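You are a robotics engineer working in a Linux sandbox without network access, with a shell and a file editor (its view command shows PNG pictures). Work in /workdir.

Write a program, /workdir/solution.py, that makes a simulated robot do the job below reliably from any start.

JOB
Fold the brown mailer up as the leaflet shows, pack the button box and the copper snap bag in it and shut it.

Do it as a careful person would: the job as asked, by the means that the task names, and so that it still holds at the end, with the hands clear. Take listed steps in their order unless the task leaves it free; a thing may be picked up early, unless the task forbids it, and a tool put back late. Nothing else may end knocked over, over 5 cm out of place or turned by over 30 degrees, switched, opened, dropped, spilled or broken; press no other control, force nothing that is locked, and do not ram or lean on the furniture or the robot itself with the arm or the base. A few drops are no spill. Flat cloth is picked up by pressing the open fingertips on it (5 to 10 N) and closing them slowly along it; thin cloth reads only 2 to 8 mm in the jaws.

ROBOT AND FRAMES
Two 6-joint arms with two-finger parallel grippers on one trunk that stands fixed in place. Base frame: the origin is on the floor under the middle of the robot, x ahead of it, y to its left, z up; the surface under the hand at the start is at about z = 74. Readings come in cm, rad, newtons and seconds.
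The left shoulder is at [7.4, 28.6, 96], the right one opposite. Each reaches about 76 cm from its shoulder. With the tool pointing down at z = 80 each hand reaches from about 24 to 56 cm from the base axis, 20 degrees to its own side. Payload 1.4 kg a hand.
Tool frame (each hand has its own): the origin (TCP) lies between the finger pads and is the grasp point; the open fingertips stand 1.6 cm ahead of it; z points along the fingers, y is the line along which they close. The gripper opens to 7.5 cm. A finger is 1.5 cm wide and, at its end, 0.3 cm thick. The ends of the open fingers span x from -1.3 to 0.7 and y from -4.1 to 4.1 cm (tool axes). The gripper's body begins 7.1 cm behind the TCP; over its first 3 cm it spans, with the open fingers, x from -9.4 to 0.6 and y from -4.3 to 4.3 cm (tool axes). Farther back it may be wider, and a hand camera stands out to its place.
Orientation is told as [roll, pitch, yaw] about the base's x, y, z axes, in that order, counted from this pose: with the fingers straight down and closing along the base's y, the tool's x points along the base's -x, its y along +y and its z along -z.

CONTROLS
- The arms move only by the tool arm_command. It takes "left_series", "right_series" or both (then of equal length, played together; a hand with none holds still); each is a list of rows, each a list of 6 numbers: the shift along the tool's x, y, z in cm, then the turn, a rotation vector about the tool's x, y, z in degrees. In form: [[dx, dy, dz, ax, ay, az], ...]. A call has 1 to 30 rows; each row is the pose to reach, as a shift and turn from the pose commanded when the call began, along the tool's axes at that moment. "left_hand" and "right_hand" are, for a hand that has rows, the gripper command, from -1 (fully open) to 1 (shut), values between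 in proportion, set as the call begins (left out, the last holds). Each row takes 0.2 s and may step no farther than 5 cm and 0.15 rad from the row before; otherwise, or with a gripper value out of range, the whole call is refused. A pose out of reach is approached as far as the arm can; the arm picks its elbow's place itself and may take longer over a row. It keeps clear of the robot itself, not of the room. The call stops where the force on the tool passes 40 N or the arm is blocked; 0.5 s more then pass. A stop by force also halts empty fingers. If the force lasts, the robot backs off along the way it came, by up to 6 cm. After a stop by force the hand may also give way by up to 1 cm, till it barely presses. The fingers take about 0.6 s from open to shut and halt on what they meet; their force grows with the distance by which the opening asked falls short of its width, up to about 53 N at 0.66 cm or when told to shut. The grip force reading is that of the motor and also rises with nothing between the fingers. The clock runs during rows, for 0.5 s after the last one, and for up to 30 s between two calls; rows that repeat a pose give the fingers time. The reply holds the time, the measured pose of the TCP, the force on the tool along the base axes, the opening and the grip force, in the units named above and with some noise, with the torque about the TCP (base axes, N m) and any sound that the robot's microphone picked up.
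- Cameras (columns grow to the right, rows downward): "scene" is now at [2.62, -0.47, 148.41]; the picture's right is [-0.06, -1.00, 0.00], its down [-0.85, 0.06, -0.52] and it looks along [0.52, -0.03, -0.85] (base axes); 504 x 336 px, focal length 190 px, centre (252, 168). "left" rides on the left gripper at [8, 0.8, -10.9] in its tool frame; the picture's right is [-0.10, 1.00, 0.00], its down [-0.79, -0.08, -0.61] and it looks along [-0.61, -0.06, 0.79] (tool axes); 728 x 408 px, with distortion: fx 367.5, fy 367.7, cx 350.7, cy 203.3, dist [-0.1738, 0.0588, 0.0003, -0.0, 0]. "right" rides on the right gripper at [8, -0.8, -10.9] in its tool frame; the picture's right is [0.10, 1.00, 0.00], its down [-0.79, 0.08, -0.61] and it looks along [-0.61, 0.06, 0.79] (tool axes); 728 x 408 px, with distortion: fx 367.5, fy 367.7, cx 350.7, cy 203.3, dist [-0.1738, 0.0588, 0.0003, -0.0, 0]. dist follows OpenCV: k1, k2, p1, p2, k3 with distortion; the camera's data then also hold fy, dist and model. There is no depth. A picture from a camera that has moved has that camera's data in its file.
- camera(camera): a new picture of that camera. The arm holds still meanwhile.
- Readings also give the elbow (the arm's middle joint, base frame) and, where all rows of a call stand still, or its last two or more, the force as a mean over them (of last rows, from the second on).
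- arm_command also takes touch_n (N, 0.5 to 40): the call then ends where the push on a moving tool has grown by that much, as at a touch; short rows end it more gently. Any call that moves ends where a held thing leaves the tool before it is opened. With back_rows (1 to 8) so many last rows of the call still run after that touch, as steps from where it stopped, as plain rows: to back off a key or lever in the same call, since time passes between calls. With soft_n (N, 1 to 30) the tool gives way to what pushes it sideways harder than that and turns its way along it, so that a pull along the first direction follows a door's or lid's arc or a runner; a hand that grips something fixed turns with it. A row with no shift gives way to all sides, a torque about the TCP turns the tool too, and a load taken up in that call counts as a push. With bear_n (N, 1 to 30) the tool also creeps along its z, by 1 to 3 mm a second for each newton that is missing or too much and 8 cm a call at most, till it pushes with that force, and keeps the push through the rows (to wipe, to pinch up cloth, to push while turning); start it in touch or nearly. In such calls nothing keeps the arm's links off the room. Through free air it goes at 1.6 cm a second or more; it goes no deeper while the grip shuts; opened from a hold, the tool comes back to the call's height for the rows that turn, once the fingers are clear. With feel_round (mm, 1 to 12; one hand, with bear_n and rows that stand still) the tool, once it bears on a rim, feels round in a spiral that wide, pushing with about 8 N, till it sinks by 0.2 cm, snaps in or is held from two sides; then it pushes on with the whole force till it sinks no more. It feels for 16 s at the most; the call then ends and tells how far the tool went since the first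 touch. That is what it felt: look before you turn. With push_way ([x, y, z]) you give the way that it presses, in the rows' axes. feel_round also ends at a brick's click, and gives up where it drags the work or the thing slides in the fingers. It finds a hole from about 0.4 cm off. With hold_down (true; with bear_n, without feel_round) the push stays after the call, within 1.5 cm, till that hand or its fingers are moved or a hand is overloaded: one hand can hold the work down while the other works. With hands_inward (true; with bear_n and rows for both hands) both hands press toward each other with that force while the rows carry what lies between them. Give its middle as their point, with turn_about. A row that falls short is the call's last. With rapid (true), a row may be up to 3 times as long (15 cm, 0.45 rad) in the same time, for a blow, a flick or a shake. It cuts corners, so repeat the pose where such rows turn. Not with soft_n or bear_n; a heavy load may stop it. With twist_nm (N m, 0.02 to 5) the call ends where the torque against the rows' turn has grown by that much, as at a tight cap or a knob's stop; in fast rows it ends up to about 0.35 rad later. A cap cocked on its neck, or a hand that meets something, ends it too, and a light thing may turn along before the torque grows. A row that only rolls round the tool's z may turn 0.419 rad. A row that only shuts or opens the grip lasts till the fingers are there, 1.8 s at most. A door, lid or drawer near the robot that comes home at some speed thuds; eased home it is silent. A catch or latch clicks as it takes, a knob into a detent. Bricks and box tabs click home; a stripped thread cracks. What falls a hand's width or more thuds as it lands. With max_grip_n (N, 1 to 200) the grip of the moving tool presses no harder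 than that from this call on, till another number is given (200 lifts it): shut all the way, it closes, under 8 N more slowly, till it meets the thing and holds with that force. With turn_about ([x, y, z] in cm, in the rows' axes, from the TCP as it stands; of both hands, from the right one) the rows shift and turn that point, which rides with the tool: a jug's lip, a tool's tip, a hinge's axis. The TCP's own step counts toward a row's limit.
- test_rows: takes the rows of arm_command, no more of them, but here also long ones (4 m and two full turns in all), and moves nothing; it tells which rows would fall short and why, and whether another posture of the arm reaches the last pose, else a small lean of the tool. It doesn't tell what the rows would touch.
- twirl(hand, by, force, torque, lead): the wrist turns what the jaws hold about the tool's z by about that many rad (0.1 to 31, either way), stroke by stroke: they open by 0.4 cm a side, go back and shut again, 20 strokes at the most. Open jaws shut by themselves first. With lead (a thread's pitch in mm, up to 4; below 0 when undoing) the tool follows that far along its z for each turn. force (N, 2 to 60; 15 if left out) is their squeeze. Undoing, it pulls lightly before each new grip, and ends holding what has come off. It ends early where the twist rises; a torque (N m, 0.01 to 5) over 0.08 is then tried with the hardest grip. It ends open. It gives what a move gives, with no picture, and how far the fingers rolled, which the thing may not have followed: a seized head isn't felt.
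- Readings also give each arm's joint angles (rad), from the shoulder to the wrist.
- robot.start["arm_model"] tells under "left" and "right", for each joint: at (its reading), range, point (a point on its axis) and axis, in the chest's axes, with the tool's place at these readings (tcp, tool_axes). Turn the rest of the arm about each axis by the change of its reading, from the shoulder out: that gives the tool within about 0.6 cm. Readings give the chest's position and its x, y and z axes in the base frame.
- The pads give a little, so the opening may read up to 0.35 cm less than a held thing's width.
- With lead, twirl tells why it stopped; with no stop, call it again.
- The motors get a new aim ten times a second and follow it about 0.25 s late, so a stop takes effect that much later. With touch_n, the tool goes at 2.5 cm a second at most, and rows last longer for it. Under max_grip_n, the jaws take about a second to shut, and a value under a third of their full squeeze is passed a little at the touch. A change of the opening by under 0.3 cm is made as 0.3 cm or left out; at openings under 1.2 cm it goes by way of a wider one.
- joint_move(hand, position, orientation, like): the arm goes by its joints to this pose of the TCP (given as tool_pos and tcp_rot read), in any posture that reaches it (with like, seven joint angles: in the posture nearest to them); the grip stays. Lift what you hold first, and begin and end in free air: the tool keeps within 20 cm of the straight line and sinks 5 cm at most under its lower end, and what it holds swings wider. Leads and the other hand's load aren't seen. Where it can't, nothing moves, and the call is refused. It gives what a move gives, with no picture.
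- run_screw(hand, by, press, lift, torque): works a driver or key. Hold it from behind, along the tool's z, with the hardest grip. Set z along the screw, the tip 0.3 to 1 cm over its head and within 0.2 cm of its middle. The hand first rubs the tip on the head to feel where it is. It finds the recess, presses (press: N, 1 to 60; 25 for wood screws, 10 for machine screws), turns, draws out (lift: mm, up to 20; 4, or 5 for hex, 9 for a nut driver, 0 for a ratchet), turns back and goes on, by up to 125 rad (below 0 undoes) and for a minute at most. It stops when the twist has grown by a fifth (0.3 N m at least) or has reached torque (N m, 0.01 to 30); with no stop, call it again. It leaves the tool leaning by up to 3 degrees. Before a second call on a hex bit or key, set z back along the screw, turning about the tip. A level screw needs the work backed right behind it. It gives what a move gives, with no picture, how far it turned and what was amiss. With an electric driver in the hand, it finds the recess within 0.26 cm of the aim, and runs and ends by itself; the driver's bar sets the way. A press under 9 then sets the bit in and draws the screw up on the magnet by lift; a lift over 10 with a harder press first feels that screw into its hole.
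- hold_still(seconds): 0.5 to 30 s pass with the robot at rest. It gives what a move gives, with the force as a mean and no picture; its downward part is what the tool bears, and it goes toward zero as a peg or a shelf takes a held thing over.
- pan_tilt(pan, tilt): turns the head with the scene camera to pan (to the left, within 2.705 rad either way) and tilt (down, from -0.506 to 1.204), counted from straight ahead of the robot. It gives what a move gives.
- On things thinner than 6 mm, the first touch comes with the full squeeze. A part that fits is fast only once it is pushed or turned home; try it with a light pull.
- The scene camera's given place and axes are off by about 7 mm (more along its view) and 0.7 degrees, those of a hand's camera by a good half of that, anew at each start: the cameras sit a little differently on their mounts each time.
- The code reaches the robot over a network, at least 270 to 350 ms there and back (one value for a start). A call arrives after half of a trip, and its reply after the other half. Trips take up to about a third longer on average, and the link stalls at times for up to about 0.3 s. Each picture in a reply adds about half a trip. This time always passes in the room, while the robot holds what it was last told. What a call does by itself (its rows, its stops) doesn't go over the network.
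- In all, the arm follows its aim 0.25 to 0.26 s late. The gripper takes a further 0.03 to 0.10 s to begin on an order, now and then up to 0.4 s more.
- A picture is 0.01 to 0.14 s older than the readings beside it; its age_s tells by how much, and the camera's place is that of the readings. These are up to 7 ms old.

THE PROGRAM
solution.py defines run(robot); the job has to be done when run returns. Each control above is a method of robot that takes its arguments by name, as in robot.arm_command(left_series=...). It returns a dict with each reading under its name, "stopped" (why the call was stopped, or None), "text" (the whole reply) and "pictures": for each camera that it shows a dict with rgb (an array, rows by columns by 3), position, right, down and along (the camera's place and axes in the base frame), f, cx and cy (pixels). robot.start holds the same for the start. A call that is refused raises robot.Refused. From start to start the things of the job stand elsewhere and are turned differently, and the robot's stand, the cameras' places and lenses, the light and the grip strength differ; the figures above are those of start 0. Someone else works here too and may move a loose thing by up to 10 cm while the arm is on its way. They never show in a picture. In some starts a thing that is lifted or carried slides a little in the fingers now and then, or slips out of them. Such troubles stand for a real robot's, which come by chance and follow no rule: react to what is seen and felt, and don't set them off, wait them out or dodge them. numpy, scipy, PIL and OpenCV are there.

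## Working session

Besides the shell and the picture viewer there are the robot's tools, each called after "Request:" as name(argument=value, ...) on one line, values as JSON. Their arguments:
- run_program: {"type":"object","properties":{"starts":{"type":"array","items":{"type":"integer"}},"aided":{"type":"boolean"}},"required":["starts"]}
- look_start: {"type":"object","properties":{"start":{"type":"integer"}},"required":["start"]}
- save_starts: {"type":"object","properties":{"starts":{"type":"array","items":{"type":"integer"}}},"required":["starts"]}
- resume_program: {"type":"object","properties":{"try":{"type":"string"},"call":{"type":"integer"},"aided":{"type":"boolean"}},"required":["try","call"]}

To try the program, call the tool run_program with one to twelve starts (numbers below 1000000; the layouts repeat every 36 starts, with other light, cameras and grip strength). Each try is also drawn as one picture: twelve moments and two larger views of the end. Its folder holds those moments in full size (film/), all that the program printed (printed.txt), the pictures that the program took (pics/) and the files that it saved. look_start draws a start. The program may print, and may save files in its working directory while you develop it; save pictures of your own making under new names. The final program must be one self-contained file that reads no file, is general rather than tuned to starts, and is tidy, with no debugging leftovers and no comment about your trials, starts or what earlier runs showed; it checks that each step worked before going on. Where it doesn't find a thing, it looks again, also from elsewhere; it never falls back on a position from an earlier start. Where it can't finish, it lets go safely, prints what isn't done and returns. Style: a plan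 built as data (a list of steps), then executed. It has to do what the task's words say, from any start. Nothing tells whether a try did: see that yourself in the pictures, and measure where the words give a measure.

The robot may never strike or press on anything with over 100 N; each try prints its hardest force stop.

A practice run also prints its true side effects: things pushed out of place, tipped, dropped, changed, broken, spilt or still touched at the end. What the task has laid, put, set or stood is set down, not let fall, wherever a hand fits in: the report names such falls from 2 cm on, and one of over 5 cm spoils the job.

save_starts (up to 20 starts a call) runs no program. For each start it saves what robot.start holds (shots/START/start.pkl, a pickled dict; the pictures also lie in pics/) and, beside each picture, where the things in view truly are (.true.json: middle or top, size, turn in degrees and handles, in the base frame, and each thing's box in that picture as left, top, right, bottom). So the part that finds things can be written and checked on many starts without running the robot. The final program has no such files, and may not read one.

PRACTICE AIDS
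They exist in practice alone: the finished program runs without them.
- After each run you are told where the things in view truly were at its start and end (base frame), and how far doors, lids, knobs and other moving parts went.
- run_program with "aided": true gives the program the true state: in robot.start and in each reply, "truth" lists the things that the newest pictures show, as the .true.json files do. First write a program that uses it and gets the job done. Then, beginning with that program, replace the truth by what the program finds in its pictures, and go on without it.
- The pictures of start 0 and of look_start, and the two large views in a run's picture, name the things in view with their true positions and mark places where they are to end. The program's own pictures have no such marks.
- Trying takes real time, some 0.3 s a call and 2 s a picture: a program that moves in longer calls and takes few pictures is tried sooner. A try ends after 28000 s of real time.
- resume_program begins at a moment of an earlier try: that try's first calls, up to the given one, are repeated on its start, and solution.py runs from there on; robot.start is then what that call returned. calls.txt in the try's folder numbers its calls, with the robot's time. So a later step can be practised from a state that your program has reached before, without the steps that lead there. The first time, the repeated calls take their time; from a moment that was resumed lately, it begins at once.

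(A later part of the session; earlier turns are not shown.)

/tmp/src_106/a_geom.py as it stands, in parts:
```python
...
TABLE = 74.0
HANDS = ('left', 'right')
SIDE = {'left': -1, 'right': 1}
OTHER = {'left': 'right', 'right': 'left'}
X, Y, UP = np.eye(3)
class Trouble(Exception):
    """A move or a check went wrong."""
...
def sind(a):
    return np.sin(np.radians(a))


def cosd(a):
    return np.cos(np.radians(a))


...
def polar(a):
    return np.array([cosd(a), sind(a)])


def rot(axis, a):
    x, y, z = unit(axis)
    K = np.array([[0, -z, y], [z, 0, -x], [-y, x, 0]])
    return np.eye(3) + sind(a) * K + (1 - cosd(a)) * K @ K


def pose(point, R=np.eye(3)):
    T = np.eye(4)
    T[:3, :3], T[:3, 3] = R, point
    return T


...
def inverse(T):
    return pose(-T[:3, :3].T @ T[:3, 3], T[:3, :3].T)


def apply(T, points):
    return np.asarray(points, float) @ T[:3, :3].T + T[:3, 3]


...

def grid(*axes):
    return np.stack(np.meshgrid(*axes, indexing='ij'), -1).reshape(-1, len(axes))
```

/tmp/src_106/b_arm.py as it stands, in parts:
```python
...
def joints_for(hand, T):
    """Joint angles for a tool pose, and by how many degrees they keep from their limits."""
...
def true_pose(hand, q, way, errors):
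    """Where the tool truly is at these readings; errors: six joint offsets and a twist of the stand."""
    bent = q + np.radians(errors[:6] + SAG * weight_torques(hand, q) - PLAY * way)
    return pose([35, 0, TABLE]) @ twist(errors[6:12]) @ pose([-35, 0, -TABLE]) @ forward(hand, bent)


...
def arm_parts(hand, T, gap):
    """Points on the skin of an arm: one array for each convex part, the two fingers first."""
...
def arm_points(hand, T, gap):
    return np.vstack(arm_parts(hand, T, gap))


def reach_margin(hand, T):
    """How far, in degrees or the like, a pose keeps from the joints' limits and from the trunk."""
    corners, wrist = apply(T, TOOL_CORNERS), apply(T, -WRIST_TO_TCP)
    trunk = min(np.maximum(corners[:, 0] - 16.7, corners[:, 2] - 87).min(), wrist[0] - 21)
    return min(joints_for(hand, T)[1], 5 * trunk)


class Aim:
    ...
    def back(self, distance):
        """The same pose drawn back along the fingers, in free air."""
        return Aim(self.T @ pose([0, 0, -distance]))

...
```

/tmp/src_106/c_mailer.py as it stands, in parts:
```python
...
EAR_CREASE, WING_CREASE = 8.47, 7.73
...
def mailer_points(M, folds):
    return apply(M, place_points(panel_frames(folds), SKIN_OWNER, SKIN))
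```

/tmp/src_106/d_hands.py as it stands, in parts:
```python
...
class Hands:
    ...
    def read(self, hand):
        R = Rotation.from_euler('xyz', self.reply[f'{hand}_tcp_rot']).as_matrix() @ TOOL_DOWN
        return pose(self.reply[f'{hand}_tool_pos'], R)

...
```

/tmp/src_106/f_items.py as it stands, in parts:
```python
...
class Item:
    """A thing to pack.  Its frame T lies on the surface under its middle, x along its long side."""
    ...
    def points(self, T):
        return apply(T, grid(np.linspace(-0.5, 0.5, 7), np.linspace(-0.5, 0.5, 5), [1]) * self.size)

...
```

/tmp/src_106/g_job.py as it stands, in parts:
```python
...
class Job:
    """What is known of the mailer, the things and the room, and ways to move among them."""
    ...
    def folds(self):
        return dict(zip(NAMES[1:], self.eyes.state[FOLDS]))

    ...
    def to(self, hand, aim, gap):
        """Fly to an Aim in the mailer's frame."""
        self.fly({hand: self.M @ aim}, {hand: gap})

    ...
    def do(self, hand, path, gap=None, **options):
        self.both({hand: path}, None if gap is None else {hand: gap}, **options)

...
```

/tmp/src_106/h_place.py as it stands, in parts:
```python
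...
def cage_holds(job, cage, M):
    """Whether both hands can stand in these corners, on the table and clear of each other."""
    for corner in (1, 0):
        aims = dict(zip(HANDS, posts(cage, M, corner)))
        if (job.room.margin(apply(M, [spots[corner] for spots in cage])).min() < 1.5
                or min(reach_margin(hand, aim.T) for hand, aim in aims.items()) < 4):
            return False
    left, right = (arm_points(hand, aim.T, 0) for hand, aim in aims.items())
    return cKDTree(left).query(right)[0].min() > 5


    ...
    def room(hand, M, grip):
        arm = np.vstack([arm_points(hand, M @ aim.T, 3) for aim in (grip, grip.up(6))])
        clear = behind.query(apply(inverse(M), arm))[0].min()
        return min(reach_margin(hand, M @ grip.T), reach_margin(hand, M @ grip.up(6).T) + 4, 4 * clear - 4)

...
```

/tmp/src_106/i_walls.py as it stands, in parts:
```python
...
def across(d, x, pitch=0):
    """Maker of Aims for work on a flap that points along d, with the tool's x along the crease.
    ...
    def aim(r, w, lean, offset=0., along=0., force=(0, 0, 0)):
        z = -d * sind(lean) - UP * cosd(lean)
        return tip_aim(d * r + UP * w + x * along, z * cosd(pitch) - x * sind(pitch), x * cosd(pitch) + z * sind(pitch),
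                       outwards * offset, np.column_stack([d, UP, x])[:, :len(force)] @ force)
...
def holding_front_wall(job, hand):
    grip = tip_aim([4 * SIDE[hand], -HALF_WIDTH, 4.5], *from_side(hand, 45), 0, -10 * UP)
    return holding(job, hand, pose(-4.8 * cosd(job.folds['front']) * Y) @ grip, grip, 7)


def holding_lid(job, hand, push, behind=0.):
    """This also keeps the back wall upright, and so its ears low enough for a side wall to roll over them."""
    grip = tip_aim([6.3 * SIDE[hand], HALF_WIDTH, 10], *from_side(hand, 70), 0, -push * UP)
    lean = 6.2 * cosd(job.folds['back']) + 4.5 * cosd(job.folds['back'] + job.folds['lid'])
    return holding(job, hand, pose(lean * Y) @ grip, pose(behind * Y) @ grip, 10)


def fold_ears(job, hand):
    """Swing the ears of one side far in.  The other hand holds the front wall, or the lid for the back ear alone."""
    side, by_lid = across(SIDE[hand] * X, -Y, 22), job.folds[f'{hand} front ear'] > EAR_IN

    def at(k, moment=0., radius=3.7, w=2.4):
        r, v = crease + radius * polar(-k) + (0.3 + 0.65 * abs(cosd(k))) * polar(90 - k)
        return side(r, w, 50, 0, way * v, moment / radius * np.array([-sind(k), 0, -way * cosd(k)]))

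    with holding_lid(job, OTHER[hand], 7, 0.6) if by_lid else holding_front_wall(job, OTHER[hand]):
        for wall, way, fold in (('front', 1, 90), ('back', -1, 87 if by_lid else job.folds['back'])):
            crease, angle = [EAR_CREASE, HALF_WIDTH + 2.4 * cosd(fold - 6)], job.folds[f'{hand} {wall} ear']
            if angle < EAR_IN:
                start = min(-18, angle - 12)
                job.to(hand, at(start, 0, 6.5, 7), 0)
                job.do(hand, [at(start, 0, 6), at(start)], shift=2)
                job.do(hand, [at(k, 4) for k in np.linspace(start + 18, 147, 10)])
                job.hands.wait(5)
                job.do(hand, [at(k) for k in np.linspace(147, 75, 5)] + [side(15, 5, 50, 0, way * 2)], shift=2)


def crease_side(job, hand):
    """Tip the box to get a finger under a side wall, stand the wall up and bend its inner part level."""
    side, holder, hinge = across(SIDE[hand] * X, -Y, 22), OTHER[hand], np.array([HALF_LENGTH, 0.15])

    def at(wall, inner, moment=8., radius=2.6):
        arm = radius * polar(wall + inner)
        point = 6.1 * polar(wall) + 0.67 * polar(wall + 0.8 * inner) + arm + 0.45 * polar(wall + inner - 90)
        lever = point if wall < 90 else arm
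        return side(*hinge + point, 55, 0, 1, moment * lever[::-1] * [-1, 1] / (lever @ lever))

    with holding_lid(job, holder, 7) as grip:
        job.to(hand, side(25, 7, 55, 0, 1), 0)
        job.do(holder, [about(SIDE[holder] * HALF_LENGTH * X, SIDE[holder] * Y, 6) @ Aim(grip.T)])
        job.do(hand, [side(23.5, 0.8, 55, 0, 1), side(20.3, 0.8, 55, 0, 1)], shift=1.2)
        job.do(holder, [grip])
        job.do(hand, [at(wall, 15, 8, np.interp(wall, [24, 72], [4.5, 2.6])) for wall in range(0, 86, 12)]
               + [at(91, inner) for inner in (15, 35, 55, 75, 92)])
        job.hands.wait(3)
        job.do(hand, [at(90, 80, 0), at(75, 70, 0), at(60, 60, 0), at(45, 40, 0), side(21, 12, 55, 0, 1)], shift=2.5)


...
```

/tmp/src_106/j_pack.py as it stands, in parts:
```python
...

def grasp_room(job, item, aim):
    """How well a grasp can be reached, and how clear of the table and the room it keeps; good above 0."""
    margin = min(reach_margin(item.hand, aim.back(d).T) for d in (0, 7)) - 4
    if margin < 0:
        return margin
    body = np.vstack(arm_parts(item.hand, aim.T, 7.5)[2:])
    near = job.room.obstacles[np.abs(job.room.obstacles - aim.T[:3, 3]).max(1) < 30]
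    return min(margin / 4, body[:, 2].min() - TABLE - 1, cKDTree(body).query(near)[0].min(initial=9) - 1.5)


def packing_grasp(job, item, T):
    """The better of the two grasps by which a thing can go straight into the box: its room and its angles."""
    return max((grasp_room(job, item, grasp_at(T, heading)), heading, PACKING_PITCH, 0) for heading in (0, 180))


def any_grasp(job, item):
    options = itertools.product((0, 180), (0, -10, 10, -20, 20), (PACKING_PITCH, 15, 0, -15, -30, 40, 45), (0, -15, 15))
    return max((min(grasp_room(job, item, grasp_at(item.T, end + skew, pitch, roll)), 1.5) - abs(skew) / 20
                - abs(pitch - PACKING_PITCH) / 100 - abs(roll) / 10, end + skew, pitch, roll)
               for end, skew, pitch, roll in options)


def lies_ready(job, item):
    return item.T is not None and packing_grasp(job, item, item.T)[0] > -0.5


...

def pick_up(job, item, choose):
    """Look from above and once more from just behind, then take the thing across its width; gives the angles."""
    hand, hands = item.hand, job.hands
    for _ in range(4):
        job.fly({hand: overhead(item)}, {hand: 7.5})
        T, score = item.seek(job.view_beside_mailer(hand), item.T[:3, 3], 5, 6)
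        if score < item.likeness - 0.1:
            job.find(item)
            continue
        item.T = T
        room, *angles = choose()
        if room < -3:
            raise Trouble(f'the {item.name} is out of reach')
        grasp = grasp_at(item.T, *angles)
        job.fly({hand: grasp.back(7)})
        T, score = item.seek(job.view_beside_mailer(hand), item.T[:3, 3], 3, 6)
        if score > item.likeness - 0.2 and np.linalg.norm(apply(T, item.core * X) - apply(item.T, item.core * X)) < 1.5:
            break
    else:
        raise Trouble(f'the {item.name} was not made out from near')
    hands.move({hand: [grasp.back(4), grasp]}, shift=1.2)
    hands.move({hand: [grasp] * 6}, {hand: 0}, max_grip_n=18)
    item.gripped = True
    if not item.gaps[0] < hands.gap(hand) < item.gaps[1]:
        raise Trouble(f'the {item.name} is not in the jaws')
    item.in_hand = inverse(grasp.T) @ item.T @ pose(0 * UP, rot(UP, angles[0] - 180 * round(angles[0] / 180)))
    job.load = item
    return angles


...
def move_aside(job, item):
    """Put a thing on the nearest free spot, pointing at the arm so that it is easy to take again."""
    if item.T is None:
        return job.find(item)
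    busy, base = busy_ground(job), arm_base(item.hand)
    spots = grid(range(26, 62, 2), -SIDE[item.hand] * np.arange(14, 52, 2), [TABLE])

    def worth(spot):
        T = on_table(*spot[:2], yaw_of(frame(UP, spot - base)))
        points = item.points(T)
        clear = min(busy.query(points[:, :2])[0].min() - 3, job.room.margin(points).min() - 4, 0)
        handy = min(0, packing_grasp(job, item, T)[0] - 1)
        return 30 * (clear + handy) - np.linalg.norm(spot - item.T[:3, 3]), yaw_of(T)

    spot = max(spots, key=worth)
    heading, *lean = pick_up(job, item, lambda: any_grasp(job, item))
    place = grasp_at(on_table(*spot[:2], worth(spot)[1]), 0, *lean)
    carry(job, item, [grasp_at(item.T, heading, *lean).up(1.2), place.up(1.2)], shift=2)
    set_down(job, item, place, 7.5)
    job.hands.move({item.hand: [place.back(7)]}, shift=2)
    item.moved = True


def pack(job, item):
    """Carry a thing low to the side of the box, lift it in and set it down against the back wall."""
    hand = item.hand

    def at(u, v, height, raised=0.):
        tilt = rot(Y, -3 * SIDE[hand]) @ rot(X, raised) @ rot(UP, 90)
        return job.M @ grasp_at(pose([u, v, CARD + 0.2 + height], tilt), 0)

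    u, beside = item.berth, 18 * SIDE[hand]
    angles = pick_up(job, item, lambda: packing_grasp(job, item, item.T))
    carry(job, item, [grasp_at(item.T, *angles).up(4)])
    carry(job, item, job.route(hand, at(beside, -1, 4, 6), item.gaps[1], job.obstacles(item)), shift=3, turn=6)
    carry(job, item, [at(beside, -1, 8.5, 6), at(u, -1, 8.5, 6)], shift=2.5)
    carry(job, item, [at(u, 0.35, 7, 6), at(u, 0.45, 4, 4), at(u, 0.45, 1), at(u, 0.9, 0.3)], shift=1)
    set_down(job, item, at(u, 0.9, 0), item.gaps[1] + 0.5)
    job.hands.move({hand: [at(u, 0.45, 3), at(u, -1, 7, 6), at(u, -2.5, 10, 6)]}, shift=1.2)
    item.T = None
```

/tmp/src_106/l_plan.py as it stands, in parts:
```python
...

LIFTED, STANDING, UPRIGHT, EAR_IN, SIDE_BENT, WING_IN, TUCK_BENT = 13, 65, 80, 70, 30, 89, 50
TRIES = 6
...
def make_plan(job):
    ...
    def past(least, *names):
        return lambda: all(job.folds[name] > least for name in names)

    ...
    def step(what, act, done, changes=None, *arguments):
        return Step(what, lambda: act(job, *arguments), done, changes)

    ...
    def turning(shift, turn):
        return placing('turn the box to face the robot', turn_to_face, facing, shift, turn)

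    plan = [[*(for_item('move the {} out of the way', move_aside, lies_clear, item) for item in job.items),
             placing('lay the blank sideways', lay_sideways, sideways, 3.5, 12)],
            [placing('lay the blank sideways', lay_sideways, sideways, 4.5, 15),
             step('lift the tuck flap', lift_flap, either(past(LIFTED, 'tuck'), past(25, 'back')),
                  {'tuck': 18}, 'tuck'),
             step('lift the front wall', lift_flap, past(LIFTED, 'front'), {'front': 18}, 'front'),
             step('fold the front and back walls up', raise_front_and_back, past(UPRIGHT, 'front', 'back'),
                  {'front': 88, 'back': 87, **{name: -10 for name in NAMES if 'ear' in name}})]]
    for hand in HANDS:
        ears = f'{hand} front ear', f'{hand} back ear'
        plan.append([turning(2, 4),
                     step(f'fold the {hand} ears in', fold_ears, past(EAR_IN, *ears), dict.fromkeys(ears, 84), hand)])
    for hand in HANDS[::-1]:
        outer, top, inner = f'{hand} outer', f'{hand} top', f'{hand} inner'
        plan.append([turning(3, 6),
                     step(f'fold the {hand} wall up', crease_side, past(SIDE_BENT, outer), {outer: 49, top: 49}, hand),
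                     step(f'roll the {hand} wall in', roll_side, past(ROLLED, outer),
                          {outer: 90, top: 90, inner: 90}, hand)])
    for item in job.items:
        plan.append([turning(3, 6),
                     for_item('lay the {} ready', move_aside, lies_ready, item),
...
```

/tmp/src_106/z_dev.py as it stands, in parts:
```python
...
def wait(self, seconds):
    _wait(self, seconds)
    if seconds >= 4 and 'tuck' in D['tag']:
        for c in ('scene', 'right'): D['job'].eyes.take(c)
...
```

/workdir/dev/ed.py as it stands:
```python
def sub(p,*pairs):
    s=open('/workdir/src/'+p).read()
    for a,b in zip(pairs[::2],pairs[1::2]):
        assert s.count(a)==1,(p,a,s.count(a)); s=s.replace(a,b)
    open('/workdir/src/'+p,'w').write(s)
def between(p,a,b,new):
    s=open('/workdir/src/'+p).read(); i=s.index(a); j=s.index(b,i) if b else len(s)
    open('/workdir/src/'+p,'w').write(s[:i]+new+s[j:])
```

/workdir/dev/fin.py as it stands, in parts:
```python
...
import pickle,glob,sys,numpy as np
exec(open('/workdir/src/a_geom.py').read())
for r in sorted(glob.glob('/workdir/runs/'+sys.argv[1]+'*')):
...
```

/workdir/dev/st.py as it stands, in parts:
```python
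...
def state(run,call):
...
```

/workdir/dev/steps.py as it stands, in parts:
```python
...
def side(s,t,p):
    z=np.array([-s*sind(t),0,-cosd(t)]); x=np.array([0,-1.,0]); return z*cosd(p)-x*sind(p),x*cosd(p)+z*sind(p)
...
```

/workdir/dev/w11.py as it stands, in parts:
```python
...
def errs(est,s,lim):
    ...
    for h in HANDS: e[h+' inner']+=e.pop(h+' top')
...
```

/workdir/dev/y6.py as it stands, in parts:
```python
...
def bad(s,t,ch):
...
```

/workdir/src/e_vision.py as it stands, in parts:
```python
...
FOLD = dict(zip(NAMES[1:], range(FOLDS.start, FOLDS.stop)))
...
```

```bash
cd /workdir; python3 - <<'E'
exec(open('dev/ed.py').read())
between('i_walls.py','def fold_ears','def crease_side','''def fold_ear(job, hand, wall):
    """Swing an ear far in, while the other hand holds its wall."""
    side, (way, v) = across(SIDE[hand] * X, -Y, 22), {'front': (1, 5.4), 'back': (-1, 5.55)}[wall]
    start = min(-18, job.folds[f'{hand} {wall} ear'] - 12)

    def at(k, moment=0., radius=3.7, w=2.4):
        r, along = [EAR_CREASE, v] + radius * polar(-k) + (0.3 + 0.65 * abs(cosd(k))) * polar(90 - k)
        return side(r, w, 50, 0, way * along, moment / radius * np.array([-sind(k), 0, -way * cosd(k)]))

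    with holding_front_wall(job, OTHER[hand]) if wall == 'front' else holding_lid(job, OTHER[hand], 7, 0.6):
        job.to(hand, at(start, 0, 6.5, 7), 0)
        job.do(hand, [at(start, 0, 6), at(start)], shift=2)
        job.do(hand, [at(k, 4) for k in np.linspace(start + 18, 147, 10)])
        job.hands.wait(5)
        job.do(hand, [at(k) for k in np.linspace(147, 75, 5)] + [side(15, 5, 50, 0, way * 2)], shift=2)


''')
sub('l_plan.py','''    for hand in HANDS:
        ears = f'{hand} front ear', f'{hand} back ear'
        plan.append([turning(2, 4),
                     step(f'fold the {hand} ears in', fold_ears, past(EAR_IN, *ears), dict.fromkeys(ears, 84), hand)])
''','''    for hand, wall in itertools.product(HANDS, ('front', 'back')):
        ear = f'{hand} {wall} ear'
        plan.append([turning(2, 4), step(f'fold the {ear} in', fold_ear, past(EAR_IN, ear), {ear: 84}, hand, wall)])
''')
E
cat dev/st.py; cat src/z_dev.py | sed -n 85,131p | cut -c1-220
```

```text
exec(open('/workdir/dev/off.py').read())
class Mock:
    class Refused(Exception): pass
    def __init__(s,T): s.T=dict(T); s.g={h:0 for h in HANDS}; s.t=0; s.worst=99; s.start=s.rep(); s.trace=[]
    def rep(s):
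        r=dict(t=s.t,text='',stopped=None)
        for h in HANDS: r[h+'_tool_pos']=s.T[h][:3,3]; r[h+'_tcp_rot']=Rotation.from_matrix(s.T[h][:3,:3]@TOOL_DOWN).as_euler('xyz'); r[h+'_finger_gap']=s.g[h]
        return r
    def hold_still(s,seconds): s.t+=seconds; return s.rep()
    def arm_command(s,**k):
        for h in HANDS:
            if h+'_series' in k:
                rows=k[h+'_series']; n=len(rows); P=[twist(np.array(r)) for r in rows]
                s.trace.append((h,[s.T[h]@b for b in P])); s.T[h]=s.T[h]@P[-1]
                if h+'_hand' in k: s.g[h]=max(3.75*(1-k[h+'_hand']),4.8*(k.get('max_grip_n')==18))
        s.t+=.2*n+.8; return s.rep()
def state(run,call):
    t=float([l for l in open(glob.glob(f'/workdir/runs/{run}')[0]+'/calls.txt') if l.startswith(f'{call} ')][0].split()[1])
    fs=[f for f in glob.glob('/workdir/dev/states/*') if abs(float(os.path.basename(f).split('_')[0])-t)<.06]
    S=[S for S in (pickle.load(open(f,'rb')) for f in sorted(fs,key=os.path.getmtime)) if S['D']['calls']==call][-1]
    J=Job.__new__(Job); J.hands=Hands(Mock(S['H']['command'])); vars(J.hands).update(S['H']); J.hands.goal={h:Aim(**a) for h,a in S['goal'].items()}
    J.eyes=Eyes.__new__(Eyes); vars(J.eyes).update(S['E']); J.eyes.hands=J.hands; J.items=make_items(); J.load=None; J.pressed=S['pressed']; J.tries=Counter()
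    J.room=Room.__new__(Room); vars(J.room).update(S['room']); J.room.middle=getattr(J.room,"middle",0); J.room.sheet=Sheet([50,0],np.array([35,75]),1)
    for i,s in zip(J.items,S['items']): vars(i).update(s)
    J.D=S['D']; return J
    job.hands.wait(0.5); H, E = job.hands, job.eyes; plain = lambda o: {k: v for k, v in vars(o).items() if k not in ('robot', 'reply', 'goal', 'hands', 'sheet', 'looks')}
    try: pickle.dump(dict(H=plain(H), goal={h: vars(a) for h, a in H.goal.items()}, E=plain(E), room=plain(job.room), items=[plain(i) for i in job.items], pressed=job.pressed,
                     D={k: D[k] for k in ('truth', 'G', 'calls', 'stage', 'n')}), open(key(H.reply), 'wb'))
    except OSError as e: log(e)
_init = Job.__init__
def init(self, robot):
    D['job'] = self
    if robot.start['t'] > 0: robot.start['pictures'] = {h: dict(position=[0, 0, 0], along=[0, 0, 1], right=[1, 0, 0]) for h in HANDS}
    _init(self, robot)
Job.__init__ = init
_survey = Job.survey
def survey(job):
    start = job.hands.robot.start
    if start['t'] > 0:
        S = pickle.load(open(max(__import__('glob').glob(f"/workdir/dev/states/{start['t']:.2f}_*"), key=os.path.getmtime), 'rb')); vars(job.hands).update(S['H']); vars(job.eyes).update(S['E']); D.update(S['D']); D['skip
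        job.hands.goal = {h: Aim(**a) for h, a in S['goal'].items()}; job.pressed = S['pressed']
        job.room = Room.__new__(Room); job.room.middle = 0; vars(job.room).update(S['room']); job.room.sheet = Sheet([50, 0], np.array([35, 75]), 1)
        for i, s in zip(job.items, S['items']): vars(i).update(s)
        return
    _survey(job); M, F = true_state()
    if M is not None: D['G'] = job.M @ inverse(M)
    save(job); print(f"[{D['calls']}] edge {job.room.edge:.0f} far {job.room.far:.0f} mid {job.room.middle:.0f} M {f1(job.eyes.state[STAND])} G {f1([*(job.M - M)[:2, 3], yaw_of(D['G'])]) if M is not None else ''}")
Job.survey = survey
_run_stage = run_stage
def run_stage(job, stage):
    if D['stage'] >= STOP_STAGE: raise SystemExit
    if D['stage'] >= D.get('skip', 0): _run_stage(job, stage)
    D['stage'] += 1
_take_step = take_step
def take_step(job, step):
    log('#', step.what); D['tag'] = step.what; D['seen'] = ''; t0 = time.process_time()
    import io
    out = io.StringIO()
    try:
        with contextlib.redirect_stdout(out): _take_step(job, step)
    finally:
        F = true_state()[1] or job.folds; trouble = ' '.join(out.getvalue().split('\n')[1:]).strip()
        line = f"{step.what.replace('the ', '')[:22]}: {' '.join(f'{F.get(k, -99):.0f}' for k in step.changes or {})} {D['seen']} {trouble}"
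    save(job); line = f"[{D['calls']}] {line}"; log('>', line, f'cpu {time.process_time() - t0:.1f}'); D.setdefault('lines', []).append(line)
    with open('steps.txt', 'a') as f: print(line, file=f)
_run = run
def run(robot):
    try: _run(robot)
    except SystemExit: pass
    except Exception: print(traceback.format_exc()[-500:])
    print('last:', *D.get('lines', [''])[-1:], f"t={D['job'].hands.reply['t']:.0f}")
STOP_STAGE = 99
```

```bash
cd /workdir; python3 - <<'E'
exec(open('dev/ed.py').read())
between('j_pack.py','def grasp_room','def packing_grasp','''def grasp_room(job, item, aim):
    """How well a grasp can be reached, and how clear it keeps of the table, the room and the box; good above 0."""
    way = [aim.back(d).T for d in (0, 3.5, 7)]
    margin = min(reach_margin(item.hand, T) for T in way) - 4
    if margin < 0:
        return margin
    body, card = np.vstack(arm_parts(item.hand, aim.T, 7.5)[2:]), mailer_points(job.M, job.folds)[::3]
    swept = np.vstack([arm_points(item.hand, T, 7.5) for T in way])
    return min(margin / 4, body[:, 2].min() - TABLE - 1, distance(body, job.room.obstacles) - 1.5,
               2 * distance(swept, card[card[:, 2] > TABLE + 1]) - 5)


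''')
sub('a_geom.py','''def grid(*axes):''','''def distance(points, others):
    """Between two clouds of points, as far as 9 cm."""
    return cKDTree(points).query(others, distance_upper_bound=9)[0].min(initial=9)


def grid(*axes):''')
sub('j_pack.py','def pick_up(job, item, choose):','def pick_up(job, item, choose, least):','''        if room < -3:
            raise Trouble(f'the {item.name} is out of reach')''','''        if room < least:
            raise Trouble(f'the {item.name} cannot be taken as it lies')''',
'lambda: any_grasp(job, item))','lambda: any_grasp(job, item), -4)','lambda: packing_grasp(job, item, item.T))','lambda: packing_grasp(job, item, item.T), -1)')
E
grep -n "distance\b" src/[a-y]*.py | cut -c1-150
```

```text
src/a_geom.py:113:def distance(points, others):
src/b_arm.py:135:    def back(self, distance):
src/b_arm.py:137:        return Aim(self.T @ pose([0, 0, -distance]))
src/b_arm.py:177:def sighting(hand, target, lean, pitch, roll, distance, ray=(-0.445, 0)):
src/b_arm.py:180:    return Aim(pose(target - R @ (distance * unit([ray[0], SIDE[hand] * ray[1], 1]) + [8, 0, -10.9]), R))
src/e_vision.py:180:        distance = np.linalg.norm(place_points(frames, owners, local) - self.C[:3, 3], axis=1)
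src/e_vision.py:181:        span = np.maximum(reach * self.focal[0] / distance, 2)
src/e_vision.py:283:                    distance, J[:, :KNOWN], J[:, jitter] = self.misfit(view, x, x[jitter], match)
src/e_vision.py:284:                    weight = 1 / (1 + (3 * distance / match[-1])**2) / 1.5**2
src/e_vision.py:286:                    slope += J.T @ (weight * distance)
src/j_pack.py:32:    return min(margin / 4, body[:, 2].min() - TABLE - 1, distance(body, job.room.obstacles) - 1.5,
src/j_pack.py:33:               2 * distance(swept, card[card[:, 2] > TABLE + 1]) - 5)
src/j_pack.py:59:    aims = [pose(item.T[:3, 3], rot(UP, heading)) @ sighting(item.hand, UP, 0, pitch, 0, distance)
src/j_pack.py:60:            for pitch in (0, 10, 20, 30) for distance in (31, 25) for heading in headings]
```

```bash
cd /workdir; sed -i 's/^def distance(points, others):/def gap_between(points, others):/; s/"""Between two clouds of points, as far as 9 cm."""/"""The least distance between two clouds of points, as far as 9 cm."""/' src/a_geom.py; sed -i 's/ distance(body, job/ gap_between(body, job/; s/2 \* distance(swept/2 * gap_between(swept/' src/j_pack.py; python3 - <<'E'
exec(open('dev/ed.py').read())
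sub('h_place.py','return cKDTree(left).query(right)[0].min() > 5','return gap_between(left, right) > 5')
E
./mk.sh "USE_TRUTH = 'x'"; cat > dev/z1.py <<'E'
# an item shifted by up to 10 cm before packing: what is done, and how near the arm comes to the mailer
exec(open('/workdir/dev/st.py').read())
import copy
run,call,which=sys.argv[1],int(sys.argv[2]),int(sys.argv[3]); rng=np.random.default_rng(int(sys.argv[4]))
Item.seek=lambda s,v,m,h,k:(s.T,1.)
Job.view_beside_mailer=lambda s,c:None
for n in range(int(sys.argv[5])):
    J=state(run,call); it=J.items[which]; J.hands.robot.arm=None
    card=mailer_points(J.M,J.folds)
    while n:
        T=pose([*rng.uniform(4,10)*polar(-90*SIDE[it.hand]*-1+rng.uniform(-90,90)),0])@it.T@pose(0*UP,rot(UP,rng.uniform(-25,25)))
        if cKDTree(card[:,:2]).query(it.points(T)[:,:2])[0].min()>1: it.T=T; break
    uv=apply(inverse(J.M),it.T[:3,3]); line=f'{uv[0]:.0f},{uv[1]:.0f} ready {packing_grasp(J,it,it.T)[0]:.1f}'; it.gaps=(0,5.2)
    try:
        if not lies_ready(J,it):
            line+=f' any {np.round(any_grasp(J,it),1)}'; move_aside(J,it); uv=apply(inverse(J.M),it.T[:3,3]); line+=f' -> {uv[0]:.0f},{uv[1]:.0f} {packing_grasp(J,it,it.T)[0]:.1f}'
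            tr=J.hands.robot.trace; hi=card[card[:,2]>TABLE+1]
            line+=' clear '+' '.join(f'{min(gap_between(arm_points(h,true_pose(h,joints_for(h,T)[0],0,J.hands.errors[h]),5),hi) for T in P):.1f}' for h,P in tr)
    except Trouble as t: line+=' '+str(t)
    print(line)
E
OMP_NUM_THREADS=1 timeout 500 python3 dev/z1.py 107_start225 273 0 1 14;  OMP_NUM_THREADS=1 timeout 500 python3 dev/z1.py 107_start225 273 1 1 10
```

```text
26,12 ready 4.1
25,5 ready 4.1
18,18 ready 0.9
17,15 ready -3.9 any [ 1.3  0.  15.   0. ] -> 20,16 1.1 clear 4.7 4.0 4.6 5.5 5.4 7.8 8.3 6.5
23,9 ready 4.1
22,8 ready 1.4
23,18 ready 4.1
22,16 ready 4.1
20,13 ready 2.8
19,6 ready -4.1 any [-1.2 20.  45.  15. ] -> 22,14 3.7 clear 6.0 4.4 3.8 3.8 3.8 8.3 8.0 7.9
23,17 ready 4.1
23,19 ready 4.1
18,9 ready -4.1 any [-0.9 10.  45.  15. ] -> 22,14 3.7 clear 4.2 4.8 4.1 4.1 4.1 8.3 8.0 7.9
22,12 ready 1.5
-30,12 ready 4.1
-29,19 ready 4.1
-22,7 ready 1.6
-21,9 ready 0.2
-27,15 ready 4.1
-26,17 ready 4.1
-27,6 ready 4.1
-26,8 ready 4.1
-24,12 ready 0.5
-23,18 ready 1.9
```

```bash
cd /workdir; sleep 420; cat /tmp/D.log /tmp/E.log; cat > dev/y8.py <<'E'
exec(open('/workdir/dev/y6.py').read().split("A=[]")[0])
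OUT=[o for o in OUT if not('102_start163' in o[0] and o[1]>9) and not('104_start208' in o[0] and o[1]>5)]
R=[]
for run,k,tag,ch,F,t in OUT:
    a,b=max(F[:5],key=lambda f:f[0]),max(F,key=lambda f:f[0]); x,y=bad(a[2],t,ch),bad(b[2],t,ch); R.append((x,y))
    if abs(x-y)>3 or y>9: print(run,k,tag[:22],f'{x:.0f} -> {y:.0f}',[round(f[0]) for f in F],errs(b[2],t,4)[1])
R=np.array(R); print(R.mean(0),(R>5).sum(0),(R>8).sum(0))
ear=np.array([(t[FOLD[n]],max(F,key=lambda f:f[0])[2][FOLD[n]]-t[FOLD[n]]) for run,k,tag,ch,F,t in OUT for n in ch if 'ear' in n and t[FOLD[n]]>60]); print(np.percentile(ear[:,1],[0,1,5,50,95,99,100]))
E
python3 dev/y8.py /tmp/fitsD.pkl /tmp/fitsE.pkl
```

```text
281
107_start216 16 fold the left wall up 9 -> 11 [948, 964, 1055, 944, 996, 1158] {'Lou': -11, 'Lin': 18}
107_start217 4 lift the tuck flap 1 -> 4 [2073, 2042, 2042, 2043, 2043, 2087] {'tu': 4}
107_start219 9 fold the left ears in 79 -> 2 [1151, 1204, 1201, 1204, 1201, 1368] {'Lwi': 4}
104_start200 3 lift the tuck flap 8 -> 3 [2177, 2131, 2143, 2131, 2143, 2275] {}
104_start208 5 fold the front and bac 2 -> 14 [1297, 1212, 1239, 1212, 1188, 1314] {'Lfrea': 14}
[2.2  1.96] [6 5] [3 2]
[-2.7  -2.6  -1.68  0.21  1.89  2.5   2.67]
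```

```bash
cd /workdir; sed -i 's/TUCK_BENT = 13, 65, 80, 70, 30, 89, 50/TUCK_BENT = 13, 65, 80, 75, 30, 89, 50/' src/l_plan.py; ./mk.sh "USE_TRUTH = 'x'"; awk 'length>120' src/[a-y]*.py; grep -n "LIFTED, ST" src/l_plan.py; df -h /workdir | tail -1; du -sh runs
```

```text
5:LIFTED, STANDING, UPRIGHT, EAR_IN, SIDE_BENT, WING_IN, TUCK_BENT = 13, 65, 80, 75, 30, 89, 50
/dev/vda        252G   13G   69G  16% /
9.9G	runs
```

Request:
run_program(starts=[219,225,227,228,229,230,231,232,233,234,235,236], aided=true)

```text
start 219: the program ran to its end; ended at 1078 s after 451 calls; force stops 0; side effects: none; picture: runs/108_start219/film.png
truly, at the start (base frame, cm): brown mailer middle [30.9, 4.5, 74.1], turned -61.0 degrees; button box middle [43.1, -25.6, 74.9], turned 154.0 degrees; brown mailer inside top [31.3, 4.7, 74.3], turned -61.0 degrees; copper snap bag middle [36.8, 31.6, 74.9], turned 73.0 degrees; brown mailer right front ear middle [29.2, -8.8, 74.1], turned to -0.0 degrees (shut 90.0, open 0.0); brown mailer right outer wall middle [36.8, -5.9, 74.1], turned to -0.0 degrees (shut 90.0, open 0.0); brown mailer right wall top middle [38.4, -8.8, 74.1], turned to -0.0 degrees (shut 90.0, open 0.0); brown mailer right inner wall middle [40.0, -11.7, 74.1], turned to -0.0 degrees (shut 90.0, open 0.0); brown mailer left back ear middle [32.7, 17.8, 74.1], turned to 0.0 degrees (shut 90.0, open 0.0); brown mailer left outer wall middle [25.1, 14.9, 74.1], turned to -0.0 degrees (shut 90.0, open 0.0); brown mailer left wall top middle [23.4, 17.8, 74.1], turned to -0.0 degrees (shut 90.0, open 0.0); brown mailer front wall middle [23.8, 0.5, 74.1], turned to 0.0 degrees (shut 90.0, open 0.0); brown mailer left inner wall middle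 [21.8, 20.7, 74.1], turned to -0.0 degrees (shut 90.0, open 0.0); brown mailer back wall middle [38.1, 8.5, 74.1], turned to -0.0 degrees (shut 90.0, open 0.0); brown mailer right back ear middle [43.2, -0.9, 74.1], turned to 0.0 degrees (shut 90.0, open 0.0); brown mailer left lid wing middle [40.2, 21.1, 74.1], turned to 0.0 degrees (shut 90.0, open 0.0)
truly, at the end (base frame, cm): brown mailer middle [45.4, 0.3, 74.1], turned -93.0 degrees; brown mailer right wall top middle [44.9, -8.2, 80.3], turned to 90.4 degrees (shut 90.0, open 0.0); brown mailer right front ear middle [42.0, -8.0, 77.1], turned to 89.4 degrees (shut 90.0, open 0.0); brown mailer left front ear middle [43.0, 9.0, 77.1], turned to 89.4 degrees (shut 90.0, open 0.0); brown mailer left wall top middle [45.9, 8.8, 80.3], turned to 88.8 degrees (shut 90.0, open 0.0); brown mailer right outer wall middle [44.9, -8.5, 77.2], turned to 89.5 degrees (shut 90.0, open 0.0); brown mailer right inner wall middle [45.0, -7.8, 77.3], turned to 88.9 degrees (shut 90.0, open 0.0); brown mailer left outer wall middle [45.9, 9.1, 77.2], turned to 89.5 degrees (shut 90.0, open 0.0); brown mailer right lid wing middle [45.1, -7.1, 77.8], turned to 98.6 degrees (shut 90.0, open 0.0); brown mailer left inner wall middle [45.9, 8.4, 77.3], turned to 90.6 degrees (shut 90.0, open 0.0); brown mailer left lid wing middle [46.0, 7.7, 77.8], turned to 97.8 degrees (shut 90.0, open 0.0); brown mailer front wall middle [40.2, 0.6, 77.2], turned to 89.2 degrees (shut 90.0, open 0.0); brown mailer tuck flap middle [40.5, 0.6, 77.1], turned to 88.1 degrees (shut 90.0, open 0.0); brown mailer lid middle [45.5, 0.3, 80.0], turned to 91.5 degrees (shut 90.0, open 0.0); brown mailer back wall middle [50.5, 0.0, 77.2], turned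 to 91.2 degrees (shut 90.0, open 0.0); teal thread cone middle [36.5, -49.2, 79.6], turned 120.0 degrees
truly, parts that move: brown mailer right front ear turns from 90 (shut) to 0 (open) degrees: -0 at the start, -27.8 to 145.5 on the way, 89.4 at the end; brown mailer right outer wall turns from 90 (shut) to 0 (open) degrees: -0 at the start, -0 to 90.4 on the way, 89.5 at the end; brown mailer right wall top turns from 90 (shut) to 0 (open) degrees: -0 at the start, -0 to 99.5 on the way, 90.4 at the end; brown mailer right inner wall turns from 90 (shut) to 0 (open) degrees: -0 at the start, -0 to 119.4 on the way, 88.9 at the end; brown mailer left back ear turns from 90 (shut) to 0 (open) degrees: 0 at the start, -23.8 to 140.3 on the way, 89.4 at the end; brown mailer left outer wall turns from 90 (shut) to 0 (open) degrees: -0 at the start, -0 to 90.4 on the way, 89.5 at the end; brown mailer left wall top turns from 90 (shut) to 0 (open) degrees: -0 at the start, -0 to 99.7 on the way, 88.8 at the end; brown mailer front wall turns from 90 (shut) to 0 (open) degrees: 0 at the start, 0 to 148.5 on the way, 89.2 at the end
[25] edge 20 far 62 mid 1 M 29.8,4.6,-60.4 G -1.1,0.1,0.6
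The mailer is folded, packed and shut.
last: [451] press lid home: 92 88 off 0.2,0.0,-0.4   t=1078

start 225: the program ran to its end; ended at 1145 s after 468 calls; force stops 0; side effects: none; picture: runs/108_start225/film.png
truly, at the start (base frame, cm): brown mailer middle [39.7, -0.1, 74.1], turned -117.0 degrees; button box middle [52.3, -25.9, 74.9], turned 83.0 degrees; brown mailer inside top [40.1, -0.3, 74.3], turned -117.0 degrees; copper snap bag middle [37.3, 23.6, 74.9], turned 139.0 degrees; knurled mast rod middle [31.5, -56.0, 81.0], turned -90.0 degrees; plain mast rod middle [31.5, -61.5, 81.0], turned -90.0 degrees; teal thread cone middle [41.5, -54.2, 79.6], turned 120.0 degrees; orange thread cone middle [41.5, -63.5, 79.6], turned -20.0 degrees; peg block middle [31.5, -61.0, 75.2], turned -90.0 degrees; black thumb nut middle [31.5, -66.5, 76.1], turned -90.0 degrees; purple thread cone middle [51.0, -54.2, 79.6], turned 50.0 degrees; yellow thread cone middle [51.0, -63.5, 79.6], turned -90.0 degrees; bar rest middle [34.5, -88.0, 74.6], turned -90.0 degrees; brown mailer right inner wall middle [31.4, -16.8, 74.1], turned to -0.0 degrees (shut 90.0, open 0.0); cone stand base middle [45.2, -88.0, 78.5], turned -90.0 degrees; brown mailer left front ear middle [37.3, 13.1, 74.1], turned to -0.0 degrees (shut 90.0, open 0.0)
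truly, at the end (base frame, cm): brown mailer middle [41.3, -0.6, 74.1], turned -92.0 degrees; brown mailer right wall top middle [41.0, -9.2, 80.3], turned to 84.3 degrees (shut 90.0, open 0.0); brown mailer right front ear middle [38.1, -9.0, 77.1], turned to 89.4 degrees (shut 90.0, open 0.0); brown mailer left wall top middle [41.7, 7.9, 80.3], turned to 84.9 degrees (shut 90.0, open 0.0); brown mailer left front ear middle [38.7, 8.0, 77.1], turned to 89.4 degrees (shut 90.0, open 0.0); brown mailer right outer wall middle [41.0, -9.5, 77.2], turned to 89.6 degrees (shut 90.0, open 0.0); brown mailer right inner wall middle [41.0, -8.8, 77.4], turned to 95.0 degrees (shut 90.0, open 0.0); brown mailer right lid wing middle [41.2, -8.1, 77.8], turned to 95.8 degrees (shut 90.0, open 0.0); brown mailer left outer wall middle [41.7, 8.2, 77.2], turned to 89.6 degrees (shut 90.0, open 0.0); brown mailer left inner wall middle [41.6, 7.5, 77.3], turned to 94.4 degrees (shut 90.0, open 0.0); brown mailer left lid wing middle [41.8, 6.9, 77.8], turned to 92.9 degrees (shut 90.0, open 0.0); brown mailer front wall middle [36.1, -0.4, 77.2], turned to 89.2 degrees (shut 90.0, open 0.0); brown mailer tuck flap middle [36.4, -0.5, 77.1], turned to 88.1 degrees (shut 90.0, open 0.0); brown mailer lid middle [41.4, -0.6, 80.0], turned to 91.5 degrees (shut 90.0, open 0.0); brown mailer back wall middle [46.4, -0.8, 77.2], turned to 91.2 degrees (shut 90.0, open 0.0); teal thread cone middle [41.5, -54.2, 79.6], turned 120.0 degrees
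truly, parts that move: brown mailer right inner wall turns from 90 (shut) to 0 (open) degrees: -0 at the start, -0 to 119.1 on the way, 95 at the end; brown mailer left front ear turns from 90 (shut) to 0 (open) degrees: -0 at the start, -23.4 to 145.5 on the way, 89.4 at the end; brown mailer left inner wall turns from 90 (shut) to 0 (open) degrees: -0 at the start, -0 to 119.1 on the way, 94.4 at the end; brown mailer left wall top turns from 90 (shut) to 0 (open) degrees: -0 at the start, -0 to 99.7 on the way, 84.9 at the end; brown mailer left outer wall turns from 90 (shut) to 0 (open) degrees: -0 at the start, -0 to 90.4 on the way, 89.6 at the end; brown mailer right wall top turns from 90 (shut) to 0 (open) degrees: -0 at the start, -0 to 99.3 on the way, 84.3 at the end; brown mailer right outer wall turns from 90 (shut) to 0 (open) degrees: -0 at the start, -0 to 90.4 on the way, 89.6 at the end; brown mailer right back ear turns from 90 (shut) to 0 (open) degrees: 0 at the start, -22.1 to 145.8 on the way, 89.4 at the end
[25] edge 25 far 68 mid 0 M 39.3,0.1,-116.0 G -0.4,0.2,1.0
The mailer is folded, packed and shut.
last: [468] press lid home: 92 88 off 0.0,0.0,-0.8 {'tu': -10, 'Lto': 5, 'Lin': -5, 'Rto': 5, 'Rin': -6}  t=1145

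start 227: the program ran to its end; ended at 1051 s after 423 calls; force stops 0; side effects: none; picture: runs/108_start227/film.png
truly, at the start (base frame, cm): brown mailer middle [40.2, 5.0, 74.1], turned 47.0 degrees; button box middle [48.9, -28.8, 74.9], turned 173.0 degrees; brown mailer inside top [39.9, 5.3, 74.3], turned 47.0 degrees; copper snap bag middle [31.7, 34.3, 74.9], turned 115.0 degrees; brown mailer right lid wing middle [35.0, 23.3, 74.1], turned to 0.0 degrees (shut 90.0, open 0.0); brown mailer left inner wall middle [27.6, -8.7, 74.1], turned to -0.0 degrees (shut 90.0, open 0.0); brown mailer left wall top middle [29.8, -6.2, 74.1], turned to -0.0 degrees (shut 90.0, open 0.0); brown mailer right back ear middle [41.5, 18.4, 74.1], turned to 0.0 degrees (shut 90.0, open 0.0); brown mailer left outer wall middle [32.1, -3.7, 74.1], turned to -0.0 degrees (shut 90.0, open 0.0); brown mailer lid middle [28.2, 16.0, 74.1], turned to -0.0 degrees (shut 90.0, open 0.0); brown mailer left back ear middle [27.0, 2.6, 74.1], turned to 0.0 degrees (shut 90.0, open 0.0); brown mailer back wall middle [34.1, 10.6, 74.1], turned to -0.0 degrees (shut 90.0, open 0.0); brown mailer tuck flap middle [22.6, 21.2, 74.1], turned to -0.0 degrees (shut 90.0, open 0.0); brown mailer left front ear middle [38.8, -8.4, 74.1], turned to -0.0 degrees (shut 90.0, open 0.0); brown mailer right outer wall middle [48.2, 13.7, 74.1], turned to -0.0 degrees (shut 90.0, open 0.0); brown mailer right wall top middle [50.5, 16.2, 74.1], turned to -0.0 degrees (shut 90.0, open 0.0)
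truly, at the end (base frame, cm): brown mailer middle [42.4, 1.8, 74.1], turned -92.0 degrees; brown mailer left wall top middle [42.7, 10.3, 80.2], turned to 90.5 degrees (shut 90.0, open 0.0); brown mailer left front ear middle [39.7, 10.4, 77.1], turned to 89.4 degrees (shut 90.0, open 0.0); brown mailer left outer wall middle [42.7, 10.7, 77.2], turned to 89.5 degrees (shut 90.0, open 0.0); brown mailer right wall top middle [42.2, -6.7, 80.3], turned to 90.0 degrees (shut 90.0, open 0.0); brown mailer left lid wing middle [42.8, 9.5, 77.8], turned to 91.3 degrees (shut 90.0, open 0.0); brown mailer left inner wall middle [42.6, 10.0, 77.3], turned to 88.8 degrees (shut 90.0, open 0.0); brown mailer right front ear middle [39.3, -6.6, 77.1], turned to 89.4 degrees (shut 90.0, open 0.0); brown mailer right outer wall middle [42.2, -7.0, 77.2], turned to 89.5 degrees (shut 90.0, open 0.0); brown mailer right inner wall middle [42.2, -6.3, 77.3], turned to 89.4 degrees (shut 90.0, open 0.0); brown mailer right lid wing middle [42.4, -5.6, 77.8], turned to 97.8 degrees (shut 90.0, open 0.0); brown mailer front wall middle [37.2, 2.0, 77.2], turned to 89.2 degrees (shut 90.0, open 0.0); brown mailer tuck flap middle [37.5, 1.9, 77.1], turned to 88.1 degrees (shut 90.0, open 0.0); brown mailer lid middle [42.5, 1.8, 80.0], turned to 91.5 degrees (shut 90.0, open 0.0); brown mailer back wall middle [47.5, 1.7, 77.2], turned to 91.2 degrees (shut 90.0, open 0.0); teal thread cone middle [41.5, -44.2, 79.6], turned 120.0 degrees
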